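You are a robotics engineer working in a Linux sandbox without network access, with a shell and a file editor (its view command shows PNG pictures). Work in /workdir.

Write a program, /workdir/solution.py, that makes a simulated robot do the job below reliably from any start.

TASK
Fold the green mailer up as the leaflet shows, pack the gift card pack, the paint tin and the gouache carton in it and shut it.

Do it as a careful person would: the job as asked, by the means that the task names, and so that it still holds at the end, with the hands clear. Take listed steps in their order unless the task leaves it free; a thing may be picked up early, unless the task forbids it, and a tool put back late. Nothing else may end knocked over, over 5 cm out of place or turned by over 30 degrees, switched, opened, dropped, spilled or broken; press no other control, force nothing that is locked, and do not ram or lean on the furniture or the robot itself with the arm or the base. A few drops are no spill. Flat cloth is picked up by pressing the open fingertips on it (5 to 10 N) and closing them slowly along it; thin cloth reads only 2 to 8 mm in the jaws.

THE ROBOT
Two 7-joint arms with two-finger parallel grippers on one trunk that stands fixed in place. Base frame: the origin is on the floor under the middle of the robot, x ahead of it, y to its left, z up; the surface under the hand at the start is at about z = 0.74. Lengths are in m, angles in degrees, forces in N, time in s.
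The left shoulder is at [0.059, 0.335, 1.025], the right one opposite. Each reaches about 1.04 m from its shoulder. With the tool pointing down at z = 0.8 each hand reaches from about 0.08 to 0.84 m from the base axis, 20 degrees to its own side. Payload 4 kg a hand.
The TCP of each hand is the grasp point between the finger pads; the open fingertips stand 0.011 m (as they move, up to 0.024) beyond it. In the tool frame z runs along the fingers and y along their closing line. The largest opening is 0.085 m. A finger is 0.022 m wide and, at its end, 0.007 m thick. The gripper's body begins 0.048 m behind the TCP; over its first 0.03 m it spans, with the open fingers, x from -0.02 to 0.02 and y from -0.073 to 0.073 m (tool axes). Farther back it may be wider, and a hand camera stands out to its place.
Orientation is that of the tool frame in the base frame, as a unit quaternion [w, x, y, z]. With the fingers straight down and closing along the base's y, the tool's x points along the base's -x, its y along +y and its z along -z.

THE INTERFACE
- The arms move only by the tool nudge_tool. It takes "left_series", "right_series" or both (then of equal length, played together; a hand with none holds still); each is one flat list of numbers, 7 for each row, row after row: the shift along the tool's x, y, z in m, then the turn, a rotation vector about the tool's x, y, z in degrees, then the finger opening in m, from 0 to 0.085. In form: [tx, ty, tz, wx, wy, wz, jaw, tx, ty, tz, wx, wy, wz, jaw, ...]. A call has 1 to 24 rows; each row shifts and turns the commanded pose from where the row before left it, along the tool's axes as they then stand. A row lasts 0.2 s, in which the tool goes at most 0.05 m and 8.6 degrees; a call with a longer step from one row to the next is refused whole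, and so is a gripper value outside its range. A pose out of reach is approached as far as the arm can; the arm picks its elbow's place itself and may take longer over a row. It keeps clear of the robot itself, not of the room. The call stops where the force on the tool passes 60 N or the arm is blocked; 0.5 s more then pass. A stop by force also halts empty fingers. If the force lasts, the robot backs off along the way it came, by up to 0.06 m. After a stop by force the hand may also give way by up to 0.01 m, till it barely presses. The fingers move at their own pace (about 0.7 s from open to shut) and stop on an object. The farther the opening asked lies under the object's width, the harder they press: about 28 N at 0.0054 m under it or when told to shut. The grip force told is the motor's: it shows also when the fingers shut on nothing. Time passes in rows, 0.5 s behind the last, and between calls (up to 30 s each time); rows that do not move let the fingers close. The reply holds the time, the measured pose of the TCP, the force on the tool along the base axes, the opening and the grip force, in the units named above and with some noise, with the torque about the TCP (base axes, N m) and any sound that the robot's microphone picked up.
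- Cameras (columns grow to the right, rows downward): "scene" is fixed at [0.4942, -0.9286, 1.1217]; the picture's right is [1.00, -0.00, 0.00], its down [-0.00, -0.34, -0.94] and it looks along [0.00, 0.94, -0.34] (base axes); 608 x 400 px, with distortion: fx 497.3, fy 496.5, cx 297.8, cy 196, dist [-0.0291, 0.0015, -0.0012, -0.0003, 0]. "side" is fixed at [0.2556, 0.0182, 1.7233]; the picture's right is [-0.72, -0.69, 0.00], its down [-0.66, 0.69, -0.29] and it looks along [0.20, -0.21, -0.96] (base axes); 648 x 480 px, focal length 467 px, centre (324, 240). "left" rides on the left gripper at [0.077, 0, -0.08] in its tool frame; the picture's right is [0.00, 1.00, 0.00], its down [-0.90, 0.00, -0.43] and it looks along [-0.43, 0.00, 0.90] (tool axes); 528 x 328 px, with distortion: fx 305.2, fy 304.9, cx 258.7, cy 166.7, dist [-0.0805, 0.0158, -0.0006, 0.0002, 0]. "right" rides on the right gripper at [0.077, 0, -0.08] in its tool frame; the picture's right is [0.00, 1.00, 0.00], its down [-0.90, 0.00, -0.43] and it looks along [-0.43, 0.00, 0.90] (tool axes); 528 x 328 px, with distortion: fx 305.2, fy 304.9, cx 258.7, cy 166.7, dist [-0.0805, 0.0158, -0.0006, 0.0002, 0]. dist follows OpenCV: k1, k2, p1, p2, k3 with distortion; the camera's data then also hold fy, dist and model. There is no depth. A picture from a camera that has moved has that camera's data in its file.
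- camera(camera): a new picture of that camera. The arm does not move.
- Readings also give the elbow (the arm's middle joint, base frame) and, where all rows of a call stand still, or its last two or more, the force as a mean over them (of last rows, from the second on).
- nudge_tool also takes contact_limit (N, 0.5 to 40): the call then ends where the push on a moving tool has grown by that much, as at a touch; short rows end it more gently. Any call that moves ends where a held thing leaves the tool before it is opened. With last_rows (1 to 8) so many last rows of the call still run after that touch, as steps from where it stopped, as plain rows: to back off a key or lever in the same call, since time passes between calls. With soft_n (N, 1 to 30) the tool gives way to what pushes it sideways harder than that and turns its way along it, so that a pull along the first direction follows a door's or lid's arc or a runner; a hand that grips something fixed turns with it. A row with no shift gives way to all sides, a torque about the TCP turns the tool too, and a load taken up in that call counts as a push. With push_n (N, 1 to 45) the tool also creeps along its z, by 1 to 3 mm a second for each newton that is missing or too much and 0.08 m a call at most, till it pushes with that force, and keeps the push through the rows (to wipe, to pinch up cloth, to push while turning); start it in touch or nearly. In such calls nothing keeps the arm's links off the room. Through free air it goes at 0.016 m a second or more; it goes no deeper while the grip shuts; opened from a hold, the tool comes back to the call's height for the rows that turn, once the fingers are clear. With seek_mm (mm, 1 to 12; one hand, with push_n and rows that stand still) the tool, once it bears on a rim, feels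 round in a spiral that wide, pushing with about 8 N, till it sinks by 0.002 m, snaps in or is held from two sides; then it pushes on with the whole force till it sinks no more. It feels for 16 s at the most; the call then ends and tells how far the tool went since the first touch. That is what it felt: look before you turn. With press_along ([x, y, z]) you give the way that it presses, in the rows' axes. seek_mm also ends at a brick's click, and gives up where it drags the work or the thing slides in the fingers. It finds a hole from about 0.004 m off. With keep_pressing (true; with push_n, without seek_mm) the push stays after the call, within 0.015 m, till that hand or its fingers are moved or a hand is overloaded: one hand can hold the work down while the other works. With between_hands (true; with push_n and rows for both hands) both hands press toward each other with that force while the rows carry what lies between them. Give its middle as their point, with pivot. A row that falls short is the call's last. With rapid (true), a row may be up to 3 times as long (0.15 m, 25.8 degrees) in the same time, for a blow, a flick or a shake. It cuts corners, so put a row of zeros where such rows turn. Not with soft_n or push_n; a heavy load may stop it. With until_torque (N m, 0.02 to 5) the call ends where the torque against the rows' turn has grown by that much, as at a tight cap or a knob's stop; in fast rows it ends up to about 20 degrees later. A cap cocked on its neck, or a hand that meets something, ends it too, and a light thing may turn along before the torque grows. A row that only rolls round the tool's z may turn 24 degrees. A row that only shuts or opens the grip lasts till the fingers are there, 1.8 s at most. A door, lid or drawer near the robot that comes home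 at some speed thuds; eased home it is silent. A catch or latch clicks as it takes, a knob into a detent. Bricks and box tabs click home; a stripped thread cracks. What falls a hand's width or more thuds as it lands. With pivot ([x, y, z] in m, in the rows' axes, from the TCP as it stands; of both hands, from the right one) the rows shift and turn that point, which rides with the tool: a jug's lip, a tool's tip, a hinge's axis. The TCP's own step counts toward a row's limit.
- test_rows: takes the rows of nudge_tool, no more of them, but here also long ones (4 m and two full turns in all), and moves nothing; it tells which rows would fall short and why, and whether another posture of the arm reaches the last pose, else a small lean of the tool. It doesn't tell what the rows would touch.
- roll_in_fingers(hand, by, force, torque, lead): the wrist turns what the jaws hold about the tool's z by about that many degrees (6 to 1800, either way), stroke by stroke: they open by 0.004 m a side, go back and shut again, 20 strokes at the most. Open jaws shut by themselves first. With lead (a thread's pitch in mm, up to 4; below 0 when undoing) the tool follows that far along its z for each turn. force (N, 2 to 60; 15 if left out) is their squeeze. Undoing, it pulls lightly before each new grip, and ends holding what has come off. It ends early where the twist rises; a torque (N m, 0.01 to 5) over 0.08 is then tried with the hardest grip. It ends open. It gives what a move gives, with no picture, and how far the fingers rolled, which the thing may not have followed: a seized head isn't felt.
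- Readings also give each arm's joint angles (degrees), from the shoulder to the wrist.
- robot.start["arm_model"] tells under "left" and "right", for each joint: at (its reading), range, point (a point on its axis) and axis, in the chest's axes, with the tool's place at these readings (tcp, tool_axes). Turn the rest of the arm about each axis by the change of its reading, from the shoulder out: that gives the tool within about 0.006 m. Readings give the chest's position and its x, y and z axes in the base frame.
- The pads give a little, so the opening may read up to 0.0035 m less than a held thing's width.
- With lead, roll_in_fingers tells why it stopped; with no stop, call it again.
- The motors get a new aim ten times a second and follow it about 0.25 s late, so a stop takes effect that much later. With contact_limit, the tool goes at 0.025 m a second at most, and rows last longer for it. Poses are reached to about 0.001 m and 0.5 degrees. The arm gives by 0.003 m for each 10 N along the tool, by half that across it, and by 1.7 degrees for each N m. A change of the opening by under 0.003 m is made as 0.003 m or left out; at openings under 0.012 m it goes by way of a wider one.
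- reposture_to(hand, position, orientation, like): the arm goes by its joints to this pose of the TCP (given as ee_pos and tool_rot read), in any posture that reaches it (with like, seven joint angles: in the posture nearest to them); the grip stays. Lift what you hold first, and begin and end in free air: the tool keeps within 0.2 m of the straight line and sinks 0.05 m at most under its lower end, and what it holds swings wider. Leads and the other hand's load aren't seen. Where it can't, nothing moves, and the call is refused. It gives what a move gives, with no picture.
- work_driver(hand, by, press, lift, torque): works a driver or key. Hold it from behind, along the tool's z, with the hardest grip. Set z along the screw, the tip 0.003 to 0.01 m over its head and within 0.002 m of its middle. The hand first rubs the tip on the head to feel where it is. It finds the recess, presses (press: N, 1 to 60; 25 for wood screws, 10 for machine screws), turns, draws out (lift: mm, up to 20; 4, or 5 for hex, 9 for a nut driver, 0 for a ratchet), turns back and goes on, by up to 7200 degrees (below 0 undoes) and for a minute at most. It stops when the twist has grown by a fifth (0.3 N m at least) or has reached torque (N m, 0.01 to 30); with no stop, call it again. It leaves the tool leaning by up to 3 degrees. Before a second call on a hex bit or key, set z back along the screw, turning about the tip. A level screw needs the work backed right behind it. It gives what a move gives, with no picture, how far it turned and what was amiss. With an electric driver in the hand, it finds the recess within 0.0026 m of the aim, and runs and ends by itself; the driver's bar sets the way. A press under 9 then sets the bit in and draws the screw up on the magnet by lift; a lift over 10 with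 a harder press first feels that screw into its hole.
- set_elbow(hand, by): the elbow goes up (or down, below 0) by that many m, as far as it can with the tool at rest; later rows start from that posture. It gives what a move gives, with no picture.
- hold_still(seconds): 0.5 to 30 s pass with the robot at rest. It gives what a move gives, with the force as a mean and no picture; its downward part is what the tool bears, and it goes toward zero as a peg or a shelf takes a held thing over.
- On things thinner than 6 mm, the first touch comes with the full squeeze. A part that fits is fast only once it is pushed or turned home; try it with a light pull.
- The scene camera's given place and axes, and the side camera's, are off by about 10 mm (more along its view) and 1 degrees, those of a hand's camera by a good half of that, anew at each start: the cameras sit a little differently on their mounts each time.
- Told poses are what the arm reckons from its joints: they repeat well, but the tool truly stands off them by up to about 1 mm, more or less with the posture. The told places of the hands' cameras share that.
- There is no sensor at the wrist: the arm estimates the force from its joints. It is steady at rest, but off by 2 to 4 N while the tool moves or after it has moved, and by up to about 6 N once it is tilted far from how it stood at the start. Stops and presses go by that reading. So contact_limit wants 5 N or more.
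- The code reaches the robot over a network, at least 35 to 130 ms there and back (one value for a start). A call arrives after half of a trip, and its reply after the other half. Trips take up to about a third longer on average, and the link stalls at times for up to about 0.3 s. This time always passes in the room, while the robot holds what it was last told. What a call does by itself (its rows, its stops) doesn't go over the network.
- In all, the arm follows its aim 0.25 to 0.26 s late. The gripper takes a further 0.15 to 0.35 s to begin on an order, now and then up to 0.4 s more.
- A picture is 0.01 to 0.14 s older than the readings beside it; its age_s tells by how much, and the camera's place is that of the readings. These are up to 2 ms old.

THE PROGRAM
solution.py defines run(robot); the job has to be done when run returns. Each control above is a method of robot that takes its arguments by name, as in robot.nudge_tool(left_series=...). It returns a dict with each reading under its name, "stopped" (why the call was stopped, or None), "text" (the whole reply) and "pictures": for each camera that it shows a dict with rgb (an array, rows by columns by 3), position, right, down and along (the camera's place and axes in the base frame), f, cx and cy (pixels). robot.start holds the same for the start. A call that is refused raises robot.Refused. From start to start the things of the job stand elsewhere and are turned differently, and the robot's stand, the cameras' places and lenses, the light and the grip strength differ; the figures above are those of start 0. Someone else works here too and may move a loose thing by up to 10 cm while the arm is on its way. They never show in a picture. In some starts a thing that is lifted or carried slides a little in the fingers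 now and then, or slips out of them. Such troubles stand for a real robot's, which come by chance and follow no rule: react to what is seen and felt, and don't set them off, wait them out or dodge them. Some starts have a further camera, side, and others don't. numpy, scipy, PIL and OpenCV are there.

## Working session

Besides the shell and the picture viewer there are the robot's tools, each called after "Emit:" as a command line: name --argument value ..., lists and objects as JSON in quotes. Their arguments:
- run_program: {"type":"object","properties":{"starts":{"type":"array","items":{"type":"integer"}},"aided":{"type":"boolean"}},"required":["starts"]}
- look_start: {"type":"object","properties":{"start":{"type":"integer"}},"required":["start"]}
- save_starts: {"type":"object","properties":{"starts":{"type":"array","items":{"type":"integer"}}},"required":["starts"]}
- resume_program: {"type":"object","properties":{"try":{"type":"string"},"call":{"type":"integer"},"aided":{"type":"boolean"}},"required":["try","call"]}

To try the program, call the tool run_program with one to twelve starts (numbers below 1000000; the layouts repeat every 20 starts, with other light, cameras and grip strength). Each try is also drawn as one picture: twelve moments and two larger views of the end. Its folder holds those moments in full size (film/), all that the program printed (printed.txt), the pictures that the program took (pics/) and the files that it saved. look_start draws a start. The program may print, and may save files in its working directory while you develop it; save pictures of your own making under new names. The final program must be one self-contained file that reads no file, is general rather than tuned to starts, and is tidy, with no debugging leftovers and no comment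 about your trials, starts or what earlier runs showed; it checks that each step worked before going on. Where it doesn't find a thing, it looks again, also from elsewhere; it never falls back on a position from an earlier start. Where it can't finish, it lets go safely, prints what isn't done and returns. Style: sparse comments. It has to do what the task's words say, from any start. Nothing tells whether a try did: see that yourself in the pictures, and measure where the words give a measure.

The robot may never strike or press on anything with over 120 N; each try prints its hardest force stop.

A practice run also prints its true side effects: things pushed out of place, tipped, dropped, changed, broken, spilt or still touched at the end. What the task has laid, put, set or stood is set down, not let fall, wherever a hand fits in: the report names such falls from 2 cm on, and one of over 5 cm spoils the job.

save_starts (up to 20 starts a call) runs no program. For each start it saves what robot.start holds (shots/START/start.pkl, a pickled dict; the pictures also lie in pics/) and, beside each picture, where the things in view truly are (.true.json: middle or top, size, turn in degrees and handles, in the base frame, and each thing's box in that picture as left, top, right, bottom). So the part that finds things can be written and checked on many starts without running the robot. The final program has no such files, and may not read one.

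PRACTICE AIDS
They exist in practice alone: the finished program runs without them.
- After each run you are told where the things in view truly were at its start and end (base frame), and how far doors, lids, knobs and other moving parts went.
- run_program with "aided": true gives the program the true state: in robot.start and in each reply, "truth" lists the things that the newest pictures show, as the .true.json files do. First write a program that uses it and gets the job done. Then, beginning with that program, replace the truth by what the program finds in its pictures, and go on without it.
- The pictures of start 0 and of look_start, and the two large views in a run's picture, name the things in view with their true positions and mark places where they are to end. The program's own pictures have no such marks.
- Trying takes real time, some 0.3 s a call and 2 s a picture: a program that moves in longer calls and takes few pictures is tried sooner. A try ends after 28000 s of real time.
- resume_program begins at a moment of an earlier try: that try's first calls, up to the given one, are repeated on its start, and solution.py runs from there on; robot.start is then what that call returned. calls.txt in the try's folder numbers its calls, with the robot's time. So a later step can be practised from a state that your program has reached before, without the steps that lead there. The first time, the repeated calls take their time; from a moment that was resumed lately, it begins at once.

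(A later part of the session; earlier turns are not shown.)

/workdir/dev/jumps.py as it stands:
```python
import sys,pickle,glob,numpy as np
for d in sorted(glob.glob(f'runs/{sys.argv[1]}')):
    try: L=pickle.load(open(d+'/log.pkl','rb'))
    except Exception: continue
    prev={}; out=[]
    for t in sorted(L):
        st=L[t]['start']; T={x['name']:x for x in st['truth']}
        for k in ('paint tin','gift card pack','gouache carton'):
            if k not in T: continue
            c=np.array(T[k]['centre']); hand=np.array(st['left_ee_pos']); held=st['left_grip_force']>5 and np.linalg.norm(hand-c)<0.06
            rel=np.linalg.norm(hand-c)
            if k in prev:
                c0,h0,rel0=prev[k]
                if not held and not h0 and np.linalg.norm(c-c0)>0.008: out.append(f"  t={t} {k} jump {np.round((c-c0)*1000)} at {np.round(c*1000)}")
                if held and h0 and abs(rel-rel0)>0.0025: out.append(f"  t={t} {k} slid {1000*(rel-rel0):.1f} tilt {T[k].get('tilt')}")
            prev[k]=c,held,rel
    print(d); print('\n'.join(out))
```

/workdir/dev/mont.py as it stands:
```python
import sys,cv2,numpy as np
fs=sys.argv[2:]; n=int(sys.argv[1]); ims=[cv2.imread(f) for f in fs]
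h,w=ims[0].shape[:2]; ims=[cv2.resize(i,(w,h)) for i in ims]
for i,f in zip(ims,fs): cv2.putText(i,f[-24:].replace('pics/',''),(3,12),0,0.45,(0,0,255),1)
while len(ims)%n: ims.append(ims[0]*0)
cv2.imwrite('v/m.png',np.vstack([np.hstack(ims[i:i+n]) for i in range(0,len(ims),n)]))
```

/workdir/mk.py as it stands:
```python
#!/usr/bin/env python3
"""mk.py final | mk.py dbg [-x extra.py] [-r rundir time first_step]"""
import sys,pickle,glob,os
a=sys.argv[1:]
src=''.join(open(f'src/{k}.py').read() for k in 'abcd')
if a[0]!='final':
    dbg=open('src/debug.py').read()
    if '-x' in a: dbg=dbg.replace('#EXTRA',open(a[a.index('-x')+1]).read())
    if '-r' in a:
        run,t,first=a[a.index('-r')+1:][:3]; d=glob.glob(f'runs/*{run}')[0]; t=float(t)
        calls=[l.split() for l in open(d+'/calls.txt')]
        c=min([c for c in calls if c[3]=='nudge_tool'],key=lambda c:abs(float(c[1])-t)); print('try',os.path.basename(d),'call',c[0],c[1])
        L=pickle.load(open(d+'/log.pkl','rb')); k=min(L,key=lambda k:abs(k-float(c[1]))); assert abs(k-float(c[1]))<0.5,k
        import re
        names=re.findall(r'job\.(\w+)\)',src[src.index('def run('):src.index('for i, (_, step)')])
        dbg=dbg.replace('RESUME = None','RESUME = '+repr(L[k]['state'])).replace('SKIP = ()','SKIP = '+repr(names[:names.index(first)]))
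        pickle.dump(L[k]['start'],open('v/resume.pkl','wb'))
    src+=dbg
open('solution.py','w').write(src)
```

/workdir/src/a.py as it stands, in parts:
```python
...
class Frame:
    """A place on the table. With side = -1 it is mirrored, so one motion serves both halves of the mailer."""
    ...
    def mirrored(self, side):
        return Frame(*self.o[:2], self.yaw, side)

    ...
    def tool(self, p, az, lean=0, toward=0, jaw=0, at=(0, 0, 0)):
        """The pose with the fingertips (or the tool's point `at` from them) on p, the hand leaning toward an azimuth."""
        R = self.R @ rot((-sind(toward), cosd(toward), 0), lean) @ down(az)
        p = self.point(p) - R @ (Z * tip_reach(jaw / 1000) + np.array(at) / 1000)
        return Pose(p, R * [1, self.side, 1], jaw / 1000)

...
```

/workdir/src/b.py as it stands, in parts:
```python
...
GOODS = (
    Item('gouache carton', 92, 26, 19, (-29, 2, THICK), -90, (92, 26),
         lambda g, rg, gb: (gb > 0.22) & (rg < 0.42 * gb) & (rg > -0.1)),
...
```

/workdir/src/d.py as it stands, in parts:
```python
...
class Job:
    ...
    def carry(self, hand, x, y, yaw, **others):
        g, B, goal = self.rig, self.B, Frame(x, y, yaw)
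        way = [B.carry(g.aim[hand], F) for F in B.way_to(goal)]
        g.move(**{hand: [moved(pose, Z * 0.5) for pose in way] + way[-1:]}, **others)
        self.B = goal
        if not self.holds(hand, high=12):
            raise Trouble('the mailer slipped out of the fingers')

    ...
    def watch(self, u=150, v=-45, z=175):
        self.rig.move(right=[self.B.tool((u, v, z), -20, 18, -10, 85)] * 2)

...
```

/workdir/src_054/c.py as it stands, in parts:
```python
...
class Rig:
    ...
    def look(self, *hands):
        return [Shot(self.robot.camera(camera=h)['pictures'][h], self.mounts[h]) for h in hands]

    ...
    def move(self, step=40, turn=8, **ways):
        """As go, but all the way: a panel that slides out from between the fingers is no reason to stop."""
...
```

Emit:
run_program --starts '[27,28,23,29,30,31]' --aided true

```text
start 27: the program ran to its end; ended at 513 s after 287 calls; force stops 0; side effects: none; picture: runs/055_start27/film.png
truly, at the start (base frame, m): green mailer middle [0.366, -0.242, 0.741], turned -91.0 degrees; gift card pack middle [0.443, 0.134, 0.752], turned -83.0 degrees; green mailer inside top [0.37, -0.242, 0.743], turned -91.0 degrees; paint tin middle [0.354, 0.119, 0.752], turned -78.0 degrees; gouache carton middle [0.525, 0.147, 0.753], turned -79.0 degrees; goods tray middle [0.438, 0.133, 0.745], turned -81.0 degrees; green mailer back wall middle [0.451, -0.243, 0.741], turned to -0.0 degrees (shut 90.0, open 0.0); green mailer lid middle [0.535, -0.244, 0.741], turned to -0.0 degrees (shut 90.0, open 0.0); green mailer right back ear middle [0.448, -0.352, 0.741], turned to 0.0 degrees (shut 90.0, open 0.0); green mailer right lid wing middle [0.534, -0.344, 0.741], turned to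 0.0 degrees (shut 90.0, open 0.0); green mailer left back ear middle [0.451, -0.134, 0.741], turned to 0.0 degrees (shut 90.0, open 0.0); green mailer left lid wing middle [0.537, -0.144, 0.741], turned to 0.0 degrees (shut 90.0, open 0.0); green mailer tuck flap middle [0.615, -0.245, 0.741], turned to -0.0 degrees (shut 90.0, open 0.0); green mailer right outer wall middle [0.364, -0.362, 0.741], turned to -0.0 degrees (shut 90.0, open 0.0); green mailer right wall top middle [0.364, -0.397, 0.741], turned to 0.0 degrees (shut 90.0, open 0.0); green mailer left outer wall middle [0.367, -0.122, 0.741], turned to -0.0 degrees (shut 90.0, open 0.0)
truly, at the end (base frame, m): green mailer middle [0.423, -0.206, 0.741], turned -90.0 degrees; gift card pack middle [0.423, -0.202, 0.769], turned -90.0 degrees; green mailer inside top [0.427, -0.206, 0.743], turned -90.0 degrees; paint tin middle [0.428, -0.228, 0.751], turned 180.0 degrees; gouache carton middle [0.427, -0.17, 0.752], turned -179.0 degrees; green mailer left wall top middle [0.423, -0.121, 0.804], turned to 92.7 degrees (shut 90.0, open 0.0); green mailer left outer wall middle [0.423, -0.118, 0.773], turned to 89.6 degrees (shut 90.0, open 0.0); green mailer left front ear middle [0.392, -0.121, 0.772], turned to 89.5 degrees (shut 90.0, open 0.0); green mailer left inner wall middle [0.423, -0.125, 0.773], turned to 86.7 degrees (shut 90.0, open 0.0); green mailer left lid wing middle [0.424, -0.132, 0.779], turned to 97.6 degrees (shut 90.0, open 0.0); green mailer right wall top middle [0.423, -0.292, 0.805], turned to 90.1 degrees (shut 90.0, open 0.0); green mailer left back ear middle [0.452, -0.121, 0.771], turned to 89.5 degrees (shut 90.0, open 0.0); green mailer right front ear middle [0.393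, -0.292, 0.772], turned to 89.5 degrees (shut 90.0, open 0.0); green mailer right outer wall middle [0.423, -0.295, 0.773], turned to 89.6 degrees (shut 90.0, open 0.0); green mailer right lid wing middle [0.425, -0.28, 0.779], turned to 97.4 degrees (shut 90.0, open 0.0); green mailer right inner wall middle [0.423, -0.288, 0.774], turned to 89.2 degrees (shut 90.0, open 0.0)
truly, parts that move: green mailer back wall turns from 90 (shut) to 0 (open) degrees: -0 at the start, -0 to 162.1 on the way, 90.8 at the end; green mailer lid turns from 90 (shut) to 0 (open) degrees: -0 at the start, -59.6 to 91.5 on the way, 91.4 at the end; green mailer right back ear turns from 90 (shut) to 0 (open) degrees: 0 at the start, -77 to 147.7 on the way, 89.5 at the end; green mailer right lid wing turns from 90 (shut) to 0 (open) degrees: 0 at the start, 0 to 170.9 on the way, 97.4 at the end; green mailer left back ear turns from 90 (shut) to 0 (open) degrees: 0 at the start, -77 to 154.3 on the way, 89.5 at the end; green mailer left lid wing turns from 90 (shut) to 0 (open) degrees: 0 at the start, 0 to 171.9 on the way, 97.6 at the end; green mailer tuck flap turns from 90 (shut) to 0 (open) degrees: -0 at the start, -7.4 to 106.8 on the way, 88.1 at the end; green mailer right outer wall turns from 90 (shut) to 0 (open) degrees: -0 at the start, -0 to 90.4 on the way, 89.6 at the end
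The mailer is folded, packed and shut.
END | box -4,3,0 llw=98 rlw=97 goua [-40 7 12] -89 0 pain [18 8 11] -90 0 gift [-8 3 29] 0 2

start 28: the program ran to its end; ended at 536 s after 284 calls; force stops 0; side effects: none; picture: runs/055_start28/film.png
truly, at the start (base frame, m): green mailer middle [0.476, -0.147, 0.741], turned -61.0 degrees; gift card pack middle [0.527, 0.204, 0.752], turned -111.0 degrees; green mailer inside top [0.48, -0.145, 0.743], turned -61.0 degrees; paint tin middle [0.442, 0.233, 0.752], turned -106.0 degrees; gouache carton middle [0.606, 0.177, 0.753], turned -107.0 degrees; goods tray middle [0.523, 0.205, 0.745], turned -109.0 degrees; green mailer right outer wall middle [0.535, -0.252, 0.741], turned to -0.0 degrees (shut 90.0, open 0.0); green mailer right front ear middle [0.456, -0.283, 0.741], turned to -0.0 degrees (shut 90.0, open 0.0); green mailer right wall top middle [0.552, -0.283, 0.741], turned to 0.0 degrees (shut 90.0, open 0.0); green mailer front wall middle [0.402, -0.189, 0.741], turned to 0.0 degrees (shut 90.0, open 0.0); green mailer right back ear middle [0.603, -0.201, 0.741], turned to 0.0 degrees (shut 90.0, open 0.0); green mailer right inner wall middle [0.569, -0.313, 0.741], turned to 0.0 degrees (shut 90.0, open 0.0); green mailer back wall middle [0.551, -0.106, 0.741], turned to -0.0 degrees (shut 90.0, open 0.0); green mailer right lid wing middle [0.673, -0.152, 0.741], turned to 0.0 degrees (shut 90.0, open 0.0); green mailer left front ear middle [0.35, -0.093, 0.741], turned to -0.0 degrees (shut 90.0, open 0.0); green mailer left outer wall middle [0.418, -0.042, 0.741], turned to -0.0 degrees (shut 90.0, open 0.0)
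truly, at the end (base frame, m): green mailer middle [0.421, -0.21, 0.741], turned -90.0 degrees; gift card pack middle [0.419, -0.207, 0.769], turned -89.0 degrees; green mailer inside top [0.425, -0.21, 0.743], turned -90.0 degrees; paint tin middle [0.426, -0.229, 0.751], turned -180.0 degrees; gouache carton middle [0.424, -0.178, 0.752], turned 180.0 degrees; green mailer left wall top middle [0.421, -0.125, 0.804], turned to 91.2 degrees (shut 90.0, open 0.0); green mailer left outer wall middle [0.421, -0.121, 0.773], turned to 89.6 degrees (shut 90.0, open 0.0); green mailer left inner wall middle [0.421, -0.129, 0.773], turned to 88.2 degrees (shut 90.0, open 0.0); green mailer left front ear middle [0.39, -0.125, 0.772], turned to 89.5 degrees (shut 90.0, open 0.0); green mailer left lid wing middle [0.422, -0.136, 0.779], turned to 98.2 degrees (shut 90.0, open 0.0); green mailer right wall top middle [0.422, -0.295, 0.805], turned to 88.6 degrees (shut 90.0, open 0.0); green mailer left back ear middle [0.451, -0.125, 0.771], turned to 89.5 degrees (shut 90.0, open 0.0); green mailer right front ear middle [0.391, -0.295, 0.772], turned to 89.5 degrees (shut 90.0, open 0.0); green mailer right outer wall middle [0.422, -0.299, 0.773], turned to 89.6 degrees (shut 90.0, open 0.0); green mailer right lid wing middle [0.423, -0.284, 0.779], turned to 98.2 degrees (shut 90.0, open 0.0); green mailer right inner wall middle [0.422, -0.291, 0.774], turned to 90.8 degrees (shut 90.0, open 0.0)
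truly, parts that move: green mailer right outer wall turns from 90 (shut) to 0 (open) degrees: -0 at the start, -0 to 90.4 on the way, 89.6 at the end; green mailer right front ear turns from 90 (shut) to 0 (open) degrees: -0 at the start, -0 to 157.7 on the way, 89.5 at the end; green mailer right wall top turns from 90 (shut) to 0 (open) degrees: 0 at the start, 0 to 98.2 on the way, 88.6 at the end; green mailer front wall turns from 90 (shut) to 0 (open) degrees: 0 at the start, 0 to 104.6 on the way, 89.3 at the end; green mailer right back ear turns from 90 (shut) to 0 (open) degrees: 0 at the start, -76.6 to 150.2 on the way, 89.5 at the end; green mailer right inner wall turns from 90 (shut) to 0 (open) degrees: 0 at the start, 0 to 110.5 on the way, 90.8 at the end; green mailer back wall turns from 90 (shut) to 0 (open) degrees: -0 at the start, -0 to 161.9 on the way, 90.6 at the end; green mailer right lid wing turns from 90 (shut) to 0 (open) degrees: 0 at the start, 0 to 172 on the way, 98.2 at the end
The mailer is folded, packed and shut.
END | box 0,1,0 llw=98 rlw=98 goua [-32 4 12] -90 0 pain [19 6 11] -90 0 gift [-3 -1 29] 1 2

start 23: the program ran to its end; ended at 518 s after 274 calls; force stops 0; side effects: none; picture: runs/055_start23/film.png
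truly, at the start (base frame, m): green mailer middle [0.411, -0.177, 0.741], turned -102.0 degrees; gift card pack middle [0.469, 0.169, 0.752], turned -89.0 degrees; green mailer inside top [0.415, -0.178, 0.743], turned -102.0 degrees; paint tin middle [0.379, 0.165, 0.752], turned -84.0 degrees; gouache carton middle [0.552, 0.173, 0.753], turned -85.0 degrees; goods tray middle [0.464, 0.169, 0.745], turned -87.0 degrees; green mailer right back ear middle [0.47, -0.301, 0.741], turned to 0.0 degrees (shut 90.0, open 0.0); green mailer back wall middle [0.494, -0.195, 0.741], turned to -0.0 degrees (shut 90.0, open 0.0); green mailer right lid wing middle [0.556, -0.311, 0.741], turned to 0.0 degrees (shut 90.0, open 0.0); green mailer right outer wall middle [0.386, -0.295, 0.741], turned to -0.0 degrees (shut 90.0, open 0.0); green mailer lid middle [0.576, -0.213, 0.741], turned to -0.0 degrees (shut 90.0, open 0.0); green mailer right wall top middle [0.378, -0.329, 0.741], turned to 0.0 degrees (shut 90.0, open 0.0); green mailer right inner wall middle [0.371, -0.362, 0.741], turned to 0.0 degrees (shut 90.0, open 0.0); green mailer right front ear middle [0.306, -0.266, 0.741], turned to -0.0 degrees (shut 90.0, open 0.0); green mailer left back ear middle [0.516, -0.089, 0.741], turned to 0.0 degrees (shut 90.0, open 0.0); green mailer front wall middle [0.327, -0.159, 0.741], turned to 0.0 degrees (shut 90.0, open 0.0)
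truly, at the end (base frame, m): green mailer middle [0.423, -0.205, 0.741], turned -90.0 degrees; gift card pack middle [0.422, -0.203, 0.769], turned -91.0 degrees; green mailer inside top [0.427, -0.205, 0.743], turned -90.0 degrees; paint tin middle [0.423, -0.225, 0.751], turned 179.0 degrees; gouache carton middle [0.422, -0.174, 0.752], turned 179.0 degrees; green mailer left wall top middle [0.422, -0.119, 0.804], turned to 92.5 degrees (shut 90.0, open 0.0); green mailer left outer wall middle [0.422, -0.116, 0.773], turned to 89.6 degrees (shut 90.0, open 0.0); green mailer left front ear middle [0.392, -0.12, 0.772], turned to 89.5 degrees (shut 90.0, open 0.0); green mailer left inner wall middle [0.422, -0.123, 0.773], turned to 86.8 degrees (shut 90.0, open 0.0); green mailer left lid wing middle [0.424, -0.131, 0.779], turned to 98.5 degrees (shut 90.0, open 0.0); green mailer left back ear middle [0.452, -0.119, 0.771], turned to 89.5 degrees (shut 90.0, open 0.0); green mailer right wall top middle [0.423, -0.29, 0.804], turned to 92.3 degrees (shut 90.0, open 0.0); green mailer right front ear middle [0.393, -0.29, 0.772], turned to 89.5 degrees (shut 90.0, open 0.0); green mailer right outer wall middle [0.423, -0.293, 0.773], turned to 89.6 degrees (shut 90.0, open 0.0); green mailer right lid wing middle [0.424, -0.279, 0.779], turned to 96.1 degrees (shut 90.0, open 0.0); green mailer right inner wall middle [0.423, -0.286, 0.773], turned to 87.0 degrees (shut 90.0, open 0.0)
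truly, parts that move: green mailer right back ear turns from 90 (shut) to 0 (open) degrees: 0 at the start, -77 to 157.8 on the way, 89.5 at the end; green mailer back wall turns from 90 (shut) to 0 (open) degrees: -0 at the start, -0 to 162.1 on the way, 90.7 at the end; green mailer right lid wing turns from 90 (shut) to 0 (open) degrees: 0 at the start, 0 to 169 on the way, 96.1 at the end; green mailer right outer wall turns from 90 (shut) to 0 (open) degrees: -0 at the start, -0 to 90.4 on the way, 89.6 at the end; green mailer lid turns from 90 (shut) to 0 (open) degrees: -0 at the start, -59.5 to 91.4 on the way, 91.4 at the end; green mailer right wall top turns from 90 (shut) to 0 (open) degrees: 0 at the start, 0 to 99.2 on the way, 92.3 at the end; green mailer right inner wall turns from 90 (shut) to 0 (open) degrees: 0 at the start, 0 to 109.9 on the way, 87 at the end; green mailer right front ear turns from 90 (shut) to 0 (open) degrees: -0 at the start, -0 to 154.4 on the way, 89.5 at the end
The mailer is folded, packed and shut.
END | box -5,3,0 llw=98 rlw=96 goua [-36 2 12] -91 0 pain [15 3 11] -91 0 gift [-7 2 29] -1 2

start 29: the program ran to its end; ended at 522 s after 285 calls; force stops 0; side effects: none; picture: runs/055_start29/film.png
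truly, at the start (base frame, m): green mailer middle [0.4, -0.213, 0.741], turned -118.0 degrees; gift card pack middle [0.437, 0.161, 0.752], turned -78.0 degrees; green mailer inside top [0.404, -0.215, 0.743], turned -118.0 degrees; paint tin middle [0.35, 0.14, 0.752], turned -73.0 degrees; gouache carton middle [0.518, 0.181, 0.753], turned -74.0 degrees; goods tray middle [0.433, 0.16, 0.745], turned -76.0 degrees; green mailer back wall middle [0.476, -0.254, 0.741], turned to -0.0 degrees (shut 90.0, open 0.0); green mailer left back ear middle [0.526, -0.157, 0.741], turned to 0.0 degrees (shut 90.0, open 0.0); green mailer lid middle [0.55, -0.293, 0.741], turned to -0.0 degrees (shut 90.0, open 0.0); green mailer left lid wing middle [0.597, -0.205, 0.741], turned to 0.0 degrees (shut 90.0, open 0.0); green mailer left outer wall middle [0.457, -0.108, 0.741], turned to -0.0 degrees (shut 90.0, open 0.0); green mailer right back ear middle [0.424, -0.349, 0.741], turned to 0.0 degrees (shut 90.0, open 0.0); green mailer right lid wing middle [0.503, -0.382, 0.741], turned to 0.0 degrees (shut 90.0, open 0.0); green mailer left inner wall middle [0.489, -0.047, 0.741], turned to 0.0 degrees (shut 90.0, open 0.0); green mailer left wall top middle [0.473, -0.077, 0.741], turned to 0.0 degrees (shut 90.0, open 0.0); green mailer tuck flap middle [0.621, -0.331, 0.741], turned to -0.0 degrees (shut 90.0, open 0.0)
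truly, at the end (base frame, m): green mailer middle [0.423, -0.209, 0.741], turned -90.0 degrees; gift card pack middle [0.421, -0.207, 0.769], turned -90.0 degrees; green mailer inside top [0.427, -0.209, 0.743], turned -90.0 degrees; paint tin middle [0.425, -0.228, 0.751], turned -180.0 degrees; gouache carton middle [0.425, -0.178, 0.752], turned -180.0 degrees; green mailer left wall top middle [0.423, -0.123, 0.804], turned to 90.6 degrees (shut 90.0, open 0.0); green mailer left outer wall middle [0.423, -0.12, 0.773], turned to 89.6 degrees (shut 90.0, open 0.0); green mailer left front ear middle [0.392, -0.124, 0.772], turned to 89.5 degrees (shut 90.0, open 0.0); green mailer left inner wall middle [0.423, -0.127, 0.773], turned to 88.7 degrees (shut 90.0, open 0.0); green mailer left lid wing middle [0.424, -0.134, 0.779], turned to 96.6 degrees (shut 90.0, open 0.0); green mailer right wall top middle [0.423, -0.294, 0.805], turned to 89.5 degrees (shut 90.0, open 0.0); green mailer left back ear middle [0.452, -0.123, 0.771], turned to 89.5 degrees (shut 90.0, open 0.0); green mailer right front ear middle [0.393, -0.294, 0.772], turned to 89.5 degrees (shut 90.0, open 0.0); green mailer right outer wall middle [0.423, -0.297, 0.773], turned to 89.6 degrees (shut 90.0, open 0.0); green mailer right lid wing middle [0.424, -0.283, 0.779], turned to 97.5 degrees (shut 90.0, open 0.0); green mailer right inner wall middle [0.423, -0.29, 0.774], turned to 89.8 degrees (shut 90.0, open 0.0)
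truly, parts that move: green mailer back wall turns from 90 (shut) to 0 (open) degrees: -0 at the start, -0 to 161.7 on the way, 90.6 at the end; green mailer left back ear turns from 90 (shut) to 0 (open) degrees: 0 at the start, -75.8 to 154.2 on the way, 89.5 at the end; green mailer lid turns from 90 (shut) to 0 (open) degrees: -0 at the start, -59.5 to 91.5 on the way, 91.5 at the end; green mailer left lid wing turns from 90 (shut) to 0 (open) degrees: 0 at the start, 0 to 170.4 on the way, 96.6 at the end; green mailer left outer wall turns from 90 (shut) to 0 (open) degrees: -0 at the start, -0 to 90.4 on the way, 89.6 at the end; green mailer right back ear turns from 90 (shut) to 0 (open) degrees: 0 at the start, -75.8 to 152.7 on the way, 89.5 at the end; green mailer right lid wing turns from 90 (shut) to 0 (open) degrees: 0 at the start, 0 to 171.5 on the way, 97.5 at the end; green mailer left inner wall turns from 90 (shut) to 0 (open) degrees: 0 at the start, 0 to 109.8 on the way, 88.7 at the end
The mailer is folded, packed and shut.
END | box -1,3,0 llw=97 rlw=98 goua [-32 5 12] -90 0 pain [18 5 11] -90 0 gift [-3 1 29] 0 2

start 30: the program ran to its end; ended at 555 s after 294 calls; force stops 0; side effects: none; picture: runs/055_start30/film.png
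truly, at the start (base frame, m): green mailer middle [0.468, -0.167, 0.741], turned -112.0 degrees; gift card pack middle [0.447, 0.143, 0.752], turned -85.0 degrees; green mailer inside top [0.472, -0.168, 0.743], turned -112.0 degrees; paint tin middle [0.358, 0.131, 0.752], turned -80.0 degrees; gouache carton middle [0.529, 0.153, 0.753], turned -81.0 degrees; goods tray middle [0.442, 0.142, 0.745], turned -83.0 degrees; green mailer right back ear middle [0.506, -0.299, 0.741], turned to 0.0 degrees (shut 90.0, open 0.0); green mailer right outer wall middle [0.423, -0.278, 0.741], turned to -0.0 degrees (shut 90.0, open 0.0); green mailer right wall top middle [0.41, -0.31, 0.741], turned to 0.0 degrees (shut 90.0, open 0.0); green mailer back wall middle [0.548, -0.199, 0.741], turned to -0.0 degrees (shut 90.0, open 0.0); green mailer right inner wall middle [0.398, -0.342, 0.741], turned to 0.0 degrees (shut 90.0, open 0.0); green mailer left inner wall middle [0.538, 0.009, 0.741], turned to 0.0 degrees (shut 90.0, open 0.0); green mailer right lid wing middle [0.588, -0.323, 0.741], turned to 0.0 degrees (shut 90.0, open 0.0); green mailer right front ear middle [0.349, -0.236, 0.741], turned to -0.0 degrees (shut 90.0, open 0.0); green mailer left front ear middle [0.43, -0.034, 0.741], turned to -0.0 degrees (shut 90.0, open 0.0); green mailer left wall top middle [0.526, -0.023, 0.741], turned to 0.0 degrees (shut 90.0, open 0.0)
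truly, at the end (base frame, m): green mailer middle [0.421, -0.208, 0.741], turned -90.0 degrees; gift card pack middle [0.42, -0.207, 0.769], turned -90.0 degrees; green mailer inside top [0.425, -0.208, 0.743], turned -90.0 degrees; paint tin middle [0.421, -0.229, 0.751], turned -180.0 degrees; gouache carton middle [0.422, -0.172, 0.752], turned -179.0 degrees; green mailer left wall top middle [0.421, -0.123, 0.805], turned to 89.5 degrees (shut 90.0, open 0.0); green mailer left outer wall middle [0.421, -0.12, 0.773], turned to 89.6 degrees (shut 90.0, open 0.0); green mailer left inner wall middle [0.421, -0.127, 0.774], turned to 89.9 degrees (shut 90.0, open 0.0); green mailer left front ear middle [0.391, -0.123, 0.772], turned to 89.5 degrees (shut 90.0, open 0.0); green mailer left lid wing middle [0.422, -0.135, 0.779], turned to 97.7 degrees (shut 90.0, open 0.0); green mailer right wall top middle [0.422, -0.294, 0.804], turned to 92.9 degrees (shut 90.0, open 0.0); green mailer left back ear middle [0.451, -0.123, 0.771], turned to 89.5 degrees (shut 90.0, open 0.0); green mailer right front ear middle [0.391, -0.294, 0.772], turned to 89.5 degrees (shut 90.0, open 0.0); green mailer right outer wall middle [0.422, -0.297, 0.773], turned to 89.6 degrees (shut 90.0, open 0.0); green mailer right lid wing middle [0.423, -0.282, 0.779], turned to 98.1 degrees (shut 90.0, open 0.0); green mailer right inner wall middle [0.422, -0.29, 0.773], turned to 86.4 degrees (shut 90.0, open 0.0)
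truly, parts that move: green mailer right back ear turns from 90 (shut) to 0 (open) degrees: 0 at the start, -75.9 to 156.4 on the way, 89.5 at the end; green mailer right outer wall turns from 90 (shut) to 0 (open) degrees: -0 at the start, -0 to 90.4 on the way, 89.6 at the end; green mailer right wall top turns from 90 (shut) to 0 (open) degrees: 0 at the start, 0 to 99.3 on the way, 92.9 at the end; green mailer back wall turns from 90 (shut) to 0 (open) degrees: -0 at the start, -0 to 161.7 on the way, 90.9 at the end; green mailer right inner wall turns from 90 (shut) to 0 (open) degrees: 0 at the start, 0 to 109.9 on the way, 86.4 at the end; green mailer left inner wall turns from 90 (shut) to 0 (open) degrees: 0 at the start, 0 to 109.9 on the way, 89.9 at the end; green mailer right lid wing turns from 90 (shut) to 0 (open) degrees: 0 at the start, 0 to 172 on the way, 98.1 at the end; green mailer right front ear turns from 90 (shut) to 0 (open) degrees: -0 at the start, -0 to 155.7 on the way, 89.5 at the end
The mailer is folded, packed and shut.
END | box -2,1,0 llw=98 rlw=98 goua [-38 2 12] -89 0 pain [19 1 11] -90 0 gift [-3 0 29] 0 2

start 31: the program ran to its end; ended at 532 s after 297 calls; force stops 0; side effects: none; picture: runs/055_start31/film.png
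truly, at the start (base frame, m): green mailer middle [0.379, -0.17, 0.741], turned -45.0 degrees; gift card pack middle [0.42, 0.194, 0.752], turned -101.0 degrees; green mailer inside top [0.382, -0.167, 0.743], turned -45.0 degrees; paint tin middle [0.331, 0.208, 0.752], turned -96.0 degrees; gouache carton middle [0.502, 0.182, 0.753], turned -97.0 degrees; green mailer right back ear middle [0.516, -0.187, 0.741], turned to 0.0 degrees (shut 90.0, open 0.0); green mailer right lid wing middle [0.57, -0.12, 0.741], turned to 0.0 degrees (shut 90.0, open 0.0); green mailer back wall middle [0.44, -0.109, 0.741], turned to -0.0 degrees (shut 90.0, open 0.0); green mailer right outer wall middle [0.465, -0.255, 0.741], turned to -0.0 degrees (shut 90.0, open 0.0); green mailer lid middle [0.499, -0.05, 0.741], turned to -0.0 degrees (shut 90.0, open 0.0); goods tray middle [0.415, 0.195, 0.745], turned -99.0 degrees; green mailer right wall top middle [0.489, -0.279, 0.741], turned to 0.0 degrees (shut 90.0, open 0.0); green mailer right inner wall middle [0.514, -0.303, 0.741], turned to 0.0 degrees (shut 90.0, open 0.0); green mailer tuck flap middle [0.555, 0.007, 0.741], turned to -0.0 degrees (shut 90.0, open 0.0); green mailer right front ear middle [0.397, -0.307, 0.741], turned to -0.0 degrees (shut 90.0, open 0.0); green mailer left back ear middle [0.361, -0.034, 0.741], turned to 0.0 degrees (shut 90.0, open 0.0)
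truly, at the end (base frame, m): green mailer middle [0.421, -0.212, 0.741], turned -90.0 degrees; gift card pack middle [0.42, -0.208, 0.769], turned -90.0 degrees; green mailer inside top [0.425, -0.212, 0.743], turned -90.0 degrees; paint tin middle [0.424, -0.233, 0.751], turned 180.0 degrees; gouache carton middle [0.423, -0.175, 0.752], turned -179.0 degrees; green mailer left wall top middle [0.421, -0.127, 0.804], turned to 92.8 degrees (shut 90.0, open 0.0); green mailer left outer wall middle [0.421, -0.124, 0.773], turned to 89.6 degrees (shut 90.0, open 0.0); green mailer right wall top middle [0.422, -0.297, 0.804], turned to 92.8 degrees (shut 90.0, open 0.0); green mailer left front ear middle [0.391, -0.127, 0.772], turned to 89.5 degrees (shut 90.0, open 0.0); green mailer left inner wall middle [0.421, -0.131, 0.773], turned to 86.5 degrees (shut 90.0, open 0.0); green mailer left lid wing middle [0.423, -0.138, 0.779], turned to 96.6 degrees (shut 90.0, open 0.0); green mailer left back ear middle [0.451, -0.127, 0.771], turned to 89.5 degrees (shut 90.0, open 0.0); green mailer right front ear middle [0.391, -0.297, 0.772], turned to 89.5 degrees (shut 90.0, open 0.0); green mailer right outer wall middle [0.422, -0.301, 0.773], turned to 89.6 degrees (shut 90.0, open 0.0); green mailer right lid wing middle [0.423, -0.287, 0.779], turned to 96.4 degrees (shut 90.0, open 0.0); green mailer right inner wall middle [0.422, -0.294, 0.773], turned to 86.5 degrees (shut 90.0, open 0.0)
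truly, parts that move: green mailer right back ear turns from 90 (shut) to 0 (open) degrees: 0 at the start, -77.1 to 151.3 on the way, 89.5 at the end; green mailer right lid wing turns from 90 (shut) to 0 (open) degrees: 0 at the start, 0 to 168.7 on the way, 96.4 at the end; green mailer back wall turns from 90 (shut) to 0 (open) degrees: -0 at the start, -0 to 162.1 on the way, 90.9 at the end; green mailer right outer wall turns from 90 (shut) to 0 (open) degrees: -0 at the start, -0 to 90.4 on the way, 89.6 at the end; green mailer lid turns from 90 (shut) to 0 (open) degrees: -0 at the start, -59.5 to 91.5 on the way, 91.4 at the end; green mailer right wall top turns from 90 (shut) to 0 (open) degrees: 0 at the start, 0 to 99.1 on the way, 92.8 at the end; green mailer right inner wall turns from 90 (shut) to 0 (open) degrees: 0 at the start, 0 to 109 on the way, 86.5 at the end; green mailer tuck flap turns from 90 (shut) to 0 (open) degrees: -0 at the start, -8.3 to 111.9 on the way, 88.1 at the end
The mailer is folded, packed and shut.
END | box 2,1,0 llw=97 rlw=96 goua [-35 3 12] -89 0 pain [23 4 11] -90 0 gift [-2 0 29] 0 2
```

```bash
cd /workdir && sed -i 's/if held and h0 and abs(rel-rel0)>0.0025/if held and h0 and 0.0025<abs(rel-rel0) and rel<0.022/' dev/jumps.py && python3 dev/jumps.py '055*'; grep -E "put_in:9(3|4)|pack:" runs/055_start27/trace.txt | cut -c1-170 | sed -E 's/ (pain|gift) \[-3[0-9]+[^]]*\] [-0-9]+ 0//g' | head -24; grep -h NOTE runs/055*/trace.txt | sed -E 's/NOTE [0-9]+//' | cut -c1-110 | sort | uniq -c; grep -c lock_side runs/055*/trace.txt | tr '\n' ' '; for s in 27 28 23 29 30 31; do grep -E "fold_flap|swing_panel" runs/055_start$s/trace.txt | tail -6 | grep -o "tf=[-0-9]*" | tr '\n' ' '; grep "shut:" runs/055_start$s/trace.txt |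 grep -o " tf=[-0-9]*" | tr -d '\n'; echo; done
```

```text
runs/055_start23

runs/055_start27

runs/055_start28

runs/055_start29

runs/055_start30

runs/055_start31

[208] t=402.4 put_in:931 | l [-353 105 44] w=25.5 goua [-356 104 49] 13 0
[209] t=405.5 put_in:931 | l [-190 -54 49] w=25.5 goua [-191 -52 54] -89 0
 FIT put_in:933 share 0.84 shift [-2.8 1. ] 0.1 truth-fit [0.8 -1. ] -0.1
[211] t=407.7 put_in:934 | l [-28 2 85] w=25.5 goua [-29 5 90] -89 0
 FIT put_in:936 share 0.75 shift [-4. 1.5] 0.0 truth-fit [2. -1.5] -0.0
[213] t=410.7 put_in:943 | l [-29 2 25] w=25.5 goua [-29 4 30] -89 0
[214] t=412.9 put_in:943 | l [-28 2 8] e=[1 0 3] F=[-3 -2 7] w=25.5 goua [-29 4 12] -90 0
[215] t=414.8 put_in:945 | l [-28 2 8] e=[1 0 3] w=32.8 goua [-29 4 12] -90 0
[216] t=415.8 pack:957 | l [-29 2 66] w=32.8 goua [-29 4 12] -90 0
[217] t=416.9 pack:958 | l [-29 -31 105] w=32.8 goua [-29 4 12] -90 0
 ITEM pack:959 gouache carton match 0.83 at [0.426 -0.183] -178 truth-fit [1.9 -2.1 12. ] -2 tilt 0
[219] t=418.7 pack:960 | l [-191 -56 105] w=32.8 goua [-29 4 12] -90 0
[230] t=432.2 put_in:931 | l [-326 -66 44] w=50.0 goua [-29 4 12] -90 0
[231] t=435.3 put_in:931 | l [-190 -55 49] w=50.0 goua [-29 4 12] -90 0 pain [-191 -53 54] -90 0
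 FIT put_in:933 share 0.83 shift [-2.7 1. ] 0.0 truth-fit [0.7 -1. ] -0.0
[233] t=437.9 put_in:934 | l [20 2 85] w=50.0 goua [-29 4 12] -90 0 pain [20 5 89] -90 0
 FIT put_in:936 share 0.80 shift [-3. 1.2] 0.2 truth-fit [1. -1.2] -0.2
[235] t=440.9 put_in:943 | l [20 2 25] w=50.0 goua [-29 4 12] -90 0 pain [20 5 29] -90 0
[236] t=442.9 put_in:943 | l [20 3 7] e=[0 1 3] w=50.0 goua [-32 4 12] -90 0 pain [20 5 12] -90 0
[237] t=444.4 put_in:945 | l [20 3 6] w=57.3 goua [-36 4 12] -88 0 pain [23 5 11] -89 0
[238] t=445.4 pack:957 | l [20 2 70] w=57.3 goua [-36 4 12] -89 0 pain [22 5 11] -90 0
[239] t=446.5 pack:958 | l [20 -30 105] w=57.3 goua [-36 4 12] -89 0 pain [22 5 11] -90 0
 ITEM pack:959 paint tin match 0.92 at [0.424 -0.234] -180 truth-fit [-0.5 -2. 11. ] 0 tilt 0
[241] t=448.5 pack:960 | l [-190 -55 105] w=57.3 goua [-36 4 12] -89 0 pain [22 5 11] -90 0
     12   ['heard: click, click']
      6   ['stopped in row 1 (right hand): the held thing left the tool; the commanded pose is now the measured one']
      5   ['stopped in row 3 (left hand): the held thing left the tool; the commanded pose is now the measured one']
      1   ['stopped in row 3 (right hand): the held thing left the tool; the commanded pose is now the measured one']
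runs/055_start23/trace.txt:24 runs/055_start27/trace.txt:36 runs/055_start28/trace.txt:24 runs/055_start29/trace.txt:23 runs/055_start30/trace.txt:33 runs/055_start31/trace.txt:36 tf=101 tf=50 tf=50  tf=50 tf=50 tf=86 tf=98 tf=105 tf=107 tf=106 tf=104 tf=104 tf=102 tf=99 tf=94 tf=88 tf=88 tf=88 tf=88 tf=88
tf=101 tf=50 tf=50  tf=50 tf=50 tf=88 tf=100 tf=112 tf=112 tf=109 tf=105 tf=104 tf=102 tf=100 tf=95 tf=88 tf=88 tf=88 tf=88 tf=88
tf=101 tf=50 tf=50  tf=50 tf=50 tf=85 tf=97 tf=106 tf=107 tf=106 tf=104 tf=104 tf=102 tf=99 tf=94 tf=88 tf=88 tf=88 tf=88 tf=88
tf=102 tf=49 tf=49  tf=49 tf=49 tf=86 tf=98 tf=115 tf=111 tf=107 tf=104 tf=104 tf=103 tf=99 tf=95 tf=90 tf=88 tf=88 tf=88 tf=88
tf=99 tf=49 tf=49  tf=49 tf=49 tf=88 tf=102 tf=114 tf=113 tf=110 tf=105 tf=102 tf=102 tf=100 tf=95 tf=89 tf=88 tf=88 tf=88 tf=88
tf=100 tf=50 tf=50  tf=50 tf=50 tf=87 tf=100 tf=112 tf=112 tf=110 tf=105 tf=105 tf=102 tf=99 tf=94 tf=88 tf=88 tf=88 tf=88 tf=88
```

```bash
cd /workdir && sed -i 's/(-29, 2, THICK)/(-31, 2, THICK)/' src/b.py && grep -E "raise_back|let_go" runs/055_start29/trace.txt | cut -c1-70 | sed -n '5,9p;$p'; cat > x/views.py <<'E'
def _views(self):
    g=self.rig
    self.carry('left', 0.42, -0.22, -90, right=Frame(0.42, -0.22, -90).tool((280, 0, 130), 90, 45))
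    g.look('right','left')
    for p in ((190,-45,175),(230,-20,220)):
        self.watch(*p); g.look('right')
    raise SystemExit
Job.right_side=_views
E
cat > x/views2.py <<'E'
def _views(self):
    g=self.rig; B=self.B; M=B.mirrored(-1)
    g.move(right=B.tool((150,-45,175),-20,18,-10,85))
    for p,az,lean,to in (((190,0,220),0,30,0),((200,-60,230),-30,30,-30),((210,30,240),0,25,0)):
        g.move(right=[B.tool(p,az,lean,to,85)]*2, left=[M.tool(p,az,lean,to,85)]*2); g.look('right','left')
    raise SystemExit
Job.pack_all=_views
E
t=$(grep raise_back runs/055_start29/trace.txt | tail -1 | grep -o "t=[0-9.]*" | head -1 | cut -c3-); ./mk.py dbg -x x/views.py -r 055_start29 $t right_side
```

```text
[61] t=102.1 raise_back:672 | l e=[-1 -3 0] w=3.2 | r [0 4 25] e=[0 1 
[62] t=104.5 raise_back:672 | l e=[-1 -3 0] w=3.2 | r [0 1 19] e=[0 -1
[63] t=109.5 raise_back:673 | l e=[-1 -3 0] w=3.2 | r [0 1 18] e=[0 -1
[64] t=113.0 raise_back:674 | l w=2.9 | r [0 86 46] w=0.0 | box 1,-1,0
[65] t=115.5 raise_back:675 | l [-61 -54 37] w=2.9 | r [59 279 141] w=
[193] t=391.4 let_go:627 | r [63 -54 107] w=24.1 | box -1,0,0 llw=97 l
try 055_start29 call 65 115.5
```

Emit:
resume_program --try "055_start29" --call 65 --aided true

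```text
start 29: the program ran to its end; ended at 126 s after 7 calls; force stops 0; side effects: mailer front is still touched; picture: runs/056_start29/film.png
truly, at the start (base frame, m): green mailer middle [0.4, -0.213, 0.741], turned -118.0 degrees; gift card pack middle [0.437, 0.161, 0.752], turned -78.0 degrees; green mailer inside top [0.404, -0.215, 0.743], turned -118.0 degrees; paint tin middle [0.35, 0.14, 0.752], turned -73.0 degrees; gouache carton middle [0.518, 0.181, 0.753], turned -74.0 degrees; goods tray middle [0.433, 0.16, 0.745], turned -76.0 degrees; green mailer back wall middle [0.476, -0.254, 0.741], turned to -0.0 degrees (shut 90.0, open 0.0); green mailer left back ear middle [0.526, -0.157, 0.741], turned to 0.0 degrees (shut 90.0, open 0.0); green mailer lid middle [0.55, -0.293, 0.741], turned to -0.0 degrees (shut 90.0, open 0.0); green mailer left lid wing middle [0.597, -0.205, 0.741], turned to 0.0 degrees (shut 90.0, open 0.0); green mailer left outer wall middle [0.457, -0.108, 0.741], turned to -0.0 degrees (shut 90.0, open 0.0); green mailer right back ear middle [0.424, -0.349, 0.741], turned to 0.0 degrees (shut 90.0, open 0.0); green mailer right lid wing middle [0.503, -0.382, 0.741], turned to 0.0 degrees (shut 90.0, open 0.0); green mailer left inner wall middle [0.489, -0.047, 0.741], turned to 0.0 degrees (shut 90.0, open 0.0); green mailer left wall top middle [0.473, -0.077, 0.741], turned to 0.0 degrees (shut 90.0, open 0.0); green mailer tuck flap middle [0.621, -0.331, 0.741], turned to -0.0 degrees (shut 90.0, open 0.0)
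truly, at the end (base frame, m): green mailer middle [0.42, -0.219, 0.742], turned -90.0 degrees; gift card pack middle [0.437, 0.161, 0.752], turned -78.0 degrees; green mailer inside top [0.424, -0.219, 0.743], turned -90.0 degrees; paint tin middle [0.35, 0.14, 0.752], turned -73.0 degrees; gouache carton middle [0.518, 0.181, 0.753], turned -74.0 degrees; green mailer left front ear middle [0.366, -0.11, 0.772], turned to 0.0 degrees (shut 90.0, open 0.0); green mailer front wall middle [0.366, -0.218, 0.773], turned to 89.7 degrees (shut 90.0, open 0.0); green mailer left outer wall middle [0.42, -0.099, 0.742], turned to 0.3 degrees (shut 90.0, open 0.0); green mailer left wall top middle [0.42, -0.064, 0.742], turned to 0.1 degrees (shut 90.0, open 0.0); green mailer back wall middle [0.476, -0.218, 0.773], turned to 86.8 degrees (shut 90.0, open 0.0); green mailer left back ear middle [0.491, -0.116, 0.771], turned to -41.5 degrees (shut 90.0, open 0.0); green mailer left inner wall middle [0.42, -0.029, 0.742], turned to 0.0 degrees (shut 90.0, open 0.0); green mailer left lid wing middle [0.506, -0.118, 0.848], turned to 0.1 degrees (shut 90.0, open 0.0); green mailer lid middle [0.506, -0.218, 0.848], turned to -30.5 degrees (shut 90.0, open 0.0); green mailer right front ear middle [0.366, -0.327, 0.772], turned to 0.0 degrees (shut 90.0, open 0.0); green mailer right outer wall middle [0.42, -0.339, 0.742], turned to 0.0 degrees (shut 90.0, open 0.0)
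truly, parts that move: green mailer back wall turns from 90 (shut) to 0 (open) degrees: -0 at the start, -0 to 161.7 on the way, 86.8 at the end; green mailer left back ear turns from 90 (shut) to 0 (open) degrees: 0 at the start, -75.8 to 0.1 on the way, -41.5 at the end; green mailer lid turns from 90 (shut) to 0 (open) degrees: -0 at the start, -59.5 to 7.4 on the way, -30.5 at the end; green mailer left lid wing turns from 90 (shut) to 0 (open) degrees: 0 at the start, 0 to 0.1 on the way, 0.1 at the end; green mailer left outer wall turns from 90 (shut) to 0 (open) degrees: -0 at the start, -0 to 0.8 on the way, 0.3 at the end; green mailer right back ear turns from 90 (shut) to 0 (open) degrees: 0 at the start, -75.8 to 0.1 on the way, -41.5 at the end; green mailer right lid wing turns from 90 (shut) to 0 (open) degrees: 0 at the start, 0 to 0.4 on the way, 0.4 at the end; green mailer left inner wall turns from 90 (shut) to 0 (open) degrees: 0 at the start, 0 to 0 on the way, 0 at the end
END | box -1,0,0 lbe=-42 l=-30 goua [-401 98 13] 16 0 pain [-360 -70 12] 17 0 gift [-381 17 12] 12 0
```

```bash
cd /workdir && ./mk.py dbg -x x/views2.py -r 055_start29 391.4 pack_all
```

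```text
try 055_start29 call 193 391.4
```

Emit:
resume_program --try "055_start29" --call 193 --aided true

```text
start 29: the program ran to its end; ended at 401 s after 10 calls; force stops 0; side effects: none; picture: runs/057_start29/film.png
truly, at the start (base frame, m): green mailer middle [0.4, -0.213, 0.741], turned -118.0 degrees; gift card pack middle [0.437, 0.161, 0.752], turned -78.0 degrees; green mailer inside top [0.404, -0.215, 0.743], turned -118.0 degrees; paint tin middle [0.35, 0.14, 0.752], turned -73.0 degrees; gouache carton middle [0.518, 0.181, 0.753], turned -74.0 degrees; goods tray middle [0.433, 0.16, 0.745], turned -76.0 degrees; green mailer back wall middle [0.476, -0.254, 0.741], turned to -0.0 degrees (shut 90.0, open 0.0); green mailer left back ear middle [0.526, -0.157, 0.741], turned to 0.0 degrees (shut 90.0, open 0.0); green mailer lid middle [0.55, -0.293, 0.741], turned to -0.0 degrees (shut 90.0, open 0.0); green mailer left lid wing middle [0.597, -0.205, 0.741], turned to 0.0 degrees (shut 90.0, open 0.0); green mailer left outer wall middle [0.457, -0.108, 0.741], turned to -0.0 degrees (shut 90.0, open 0.0); green mailer right back ear middle [0.424, -0.349, 0.741], turned to 0.0 degrees (shut 90.0, open 0.0); green mailer right lid wing middle [0.503, -0.382, 0.741], turned to 0.0 degrees (shut 90.0, open 0.0); green mailer left inner wall middle [0.489, -0.047, 0.741], turned to 0.0 degrees (shut 90.0, open 0.0); green mailer left wall top middle [0.473, -0.077, 0.741], turned to 0.0 degrees (shut 90.0, open 0.0); green mailer tuck flap middle [0.621, -0.331, 0.741], turned to -0.0 degrees (shut 90.0, open 0.0)
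truly, at the end (base frame, m): green mailer middle [0.42, -0.209, 0.741], turned -90.0 degrees; gift card pack middle [0.437, 0.161, 0.752], turned -78.0 degrees; green mailer inside top [0.424, -0.209, 0.743], turned -90.0 degrees; paint tin middle [0.35, 0.14, 0.752], turned -73.0 degrees; gouache carton middle [0.518, 0.181, 0.753], turned -74.0 degrees; green mailer right lid wing middle [0.48, -0.283, 0.862], turned to 97.5 degrees (shut 90.0, open 0.0); green mailer left lid wing middle [0.479, -0.135, 0.862], turned to 96.9 degrees (shut 90.0, open 0.0); green mailer right wall top middle [0.42, -0.295, 0.805], turned to 89.5 degrees (shut 90.0, open 0.0); green mailer left wall top middle [0.42, -0.124, 0.804], turned to 90.6 degrees (shut 90.0, open 0.0); green mailer tuck flap middle [0.515, -0.209, 0.922], turned to 49.0 degrees (shut 90.0, open 0.0); green mailer right outer wall middle [0.42, -0.298, 0.773], turned to 89.6 degrees (shut 90.0, open 0.0); green mailer left outer wall middle [0.42, -0.121, 0.773], turned to 89.6 degrees (shut 90.0, open 0.0); green mailer right back ear middle [0.45, -0.294, 0.772], turned to 89.5 degrees (shut 90.0, open 0.0); green mailer right inner wall middle [0.42, -0.291, 0.774], turned to 89.8 degrees (shut 90.0, open 0.0); green mailer left inner wall middle [0.42, -0.128, 0.773], turned to 88.7 degrees (shut 90.0, open 0.0); green mailer right front ear middle [0.39, -0.294, 0.772], turned to 89.5 degrees (shut 90.0, open 0.0)
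truly, parts that move: green mailer back wall turns from 90 (shut) to 0 (open) degrees: -0 at the start, -0 to 90.5 on the way, 90.3 at the end; green mailer left back ear turns from 90 (shut) to 0 (open) degrees: 0 at the start, -41.5 to 154.2 on the way, 89.5 at the end; green mailer lid turns from 90 (shut) to 0 (open) degrees: -0 at the start, -30.5 to -0 on the way, -29.2 at the end; green mailer left lid wing turns from 90 (shut) to 0 (open) degrees: 0 at the start, 0 to 170.4 on the way, 96.9 at the end; green mailer left outer wall turns from 90 (shut) to 0 (open) degrees: -0 at the start, -0 to 90.4 on the way, 89.6 at the end; green mailer right back ear turns from 90 (shut) to 0 (open) degrees: 0 at the start, -41.5 to 152.7 on the way, 89.5 at the end; green mailer right lid wing turns from 90 (shut) to 0 (open) degrees: 0 at the start, 0 to 171.5 on the way, 97.5 at the end; green mailer left inner wall turns from 90 (shut) to 0 (open) degrees: 0 at the start, 0 to 109.8 on the way, 88.7 at the end
END | box -1,0,0 llw=97 rlw=98 tf=49 goua [-391 98 13] 16 0 pain [-350 -70 12] 17 0 gift [-371 17 12] 12 0
```

```bash
cd /workdir && ls runs/056*/pics/*.png runs/057*/pics/*.png; python3 dev/mont.py 4 $(ls runs/056*/pics/*.png | tail -4) $(ls runs/057*/pics/*.png | tail -6)
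```

```text
runs/056_start29/pics/084_right.png
runs/056_start29/pics/085_left.png
runs/056_start29/pics/088_right.png
runs/056_start29/pics/090_right.png
runs/057_start29/pics/236_right.png
runs/057_start29/pics/237_left.png
runs/057_start29/pics/239_right.png
runs/057_start29/pics/240_left.png
runs/057_start29/pics/242_right.png
runs/057_start29/pics/243_left.png
```

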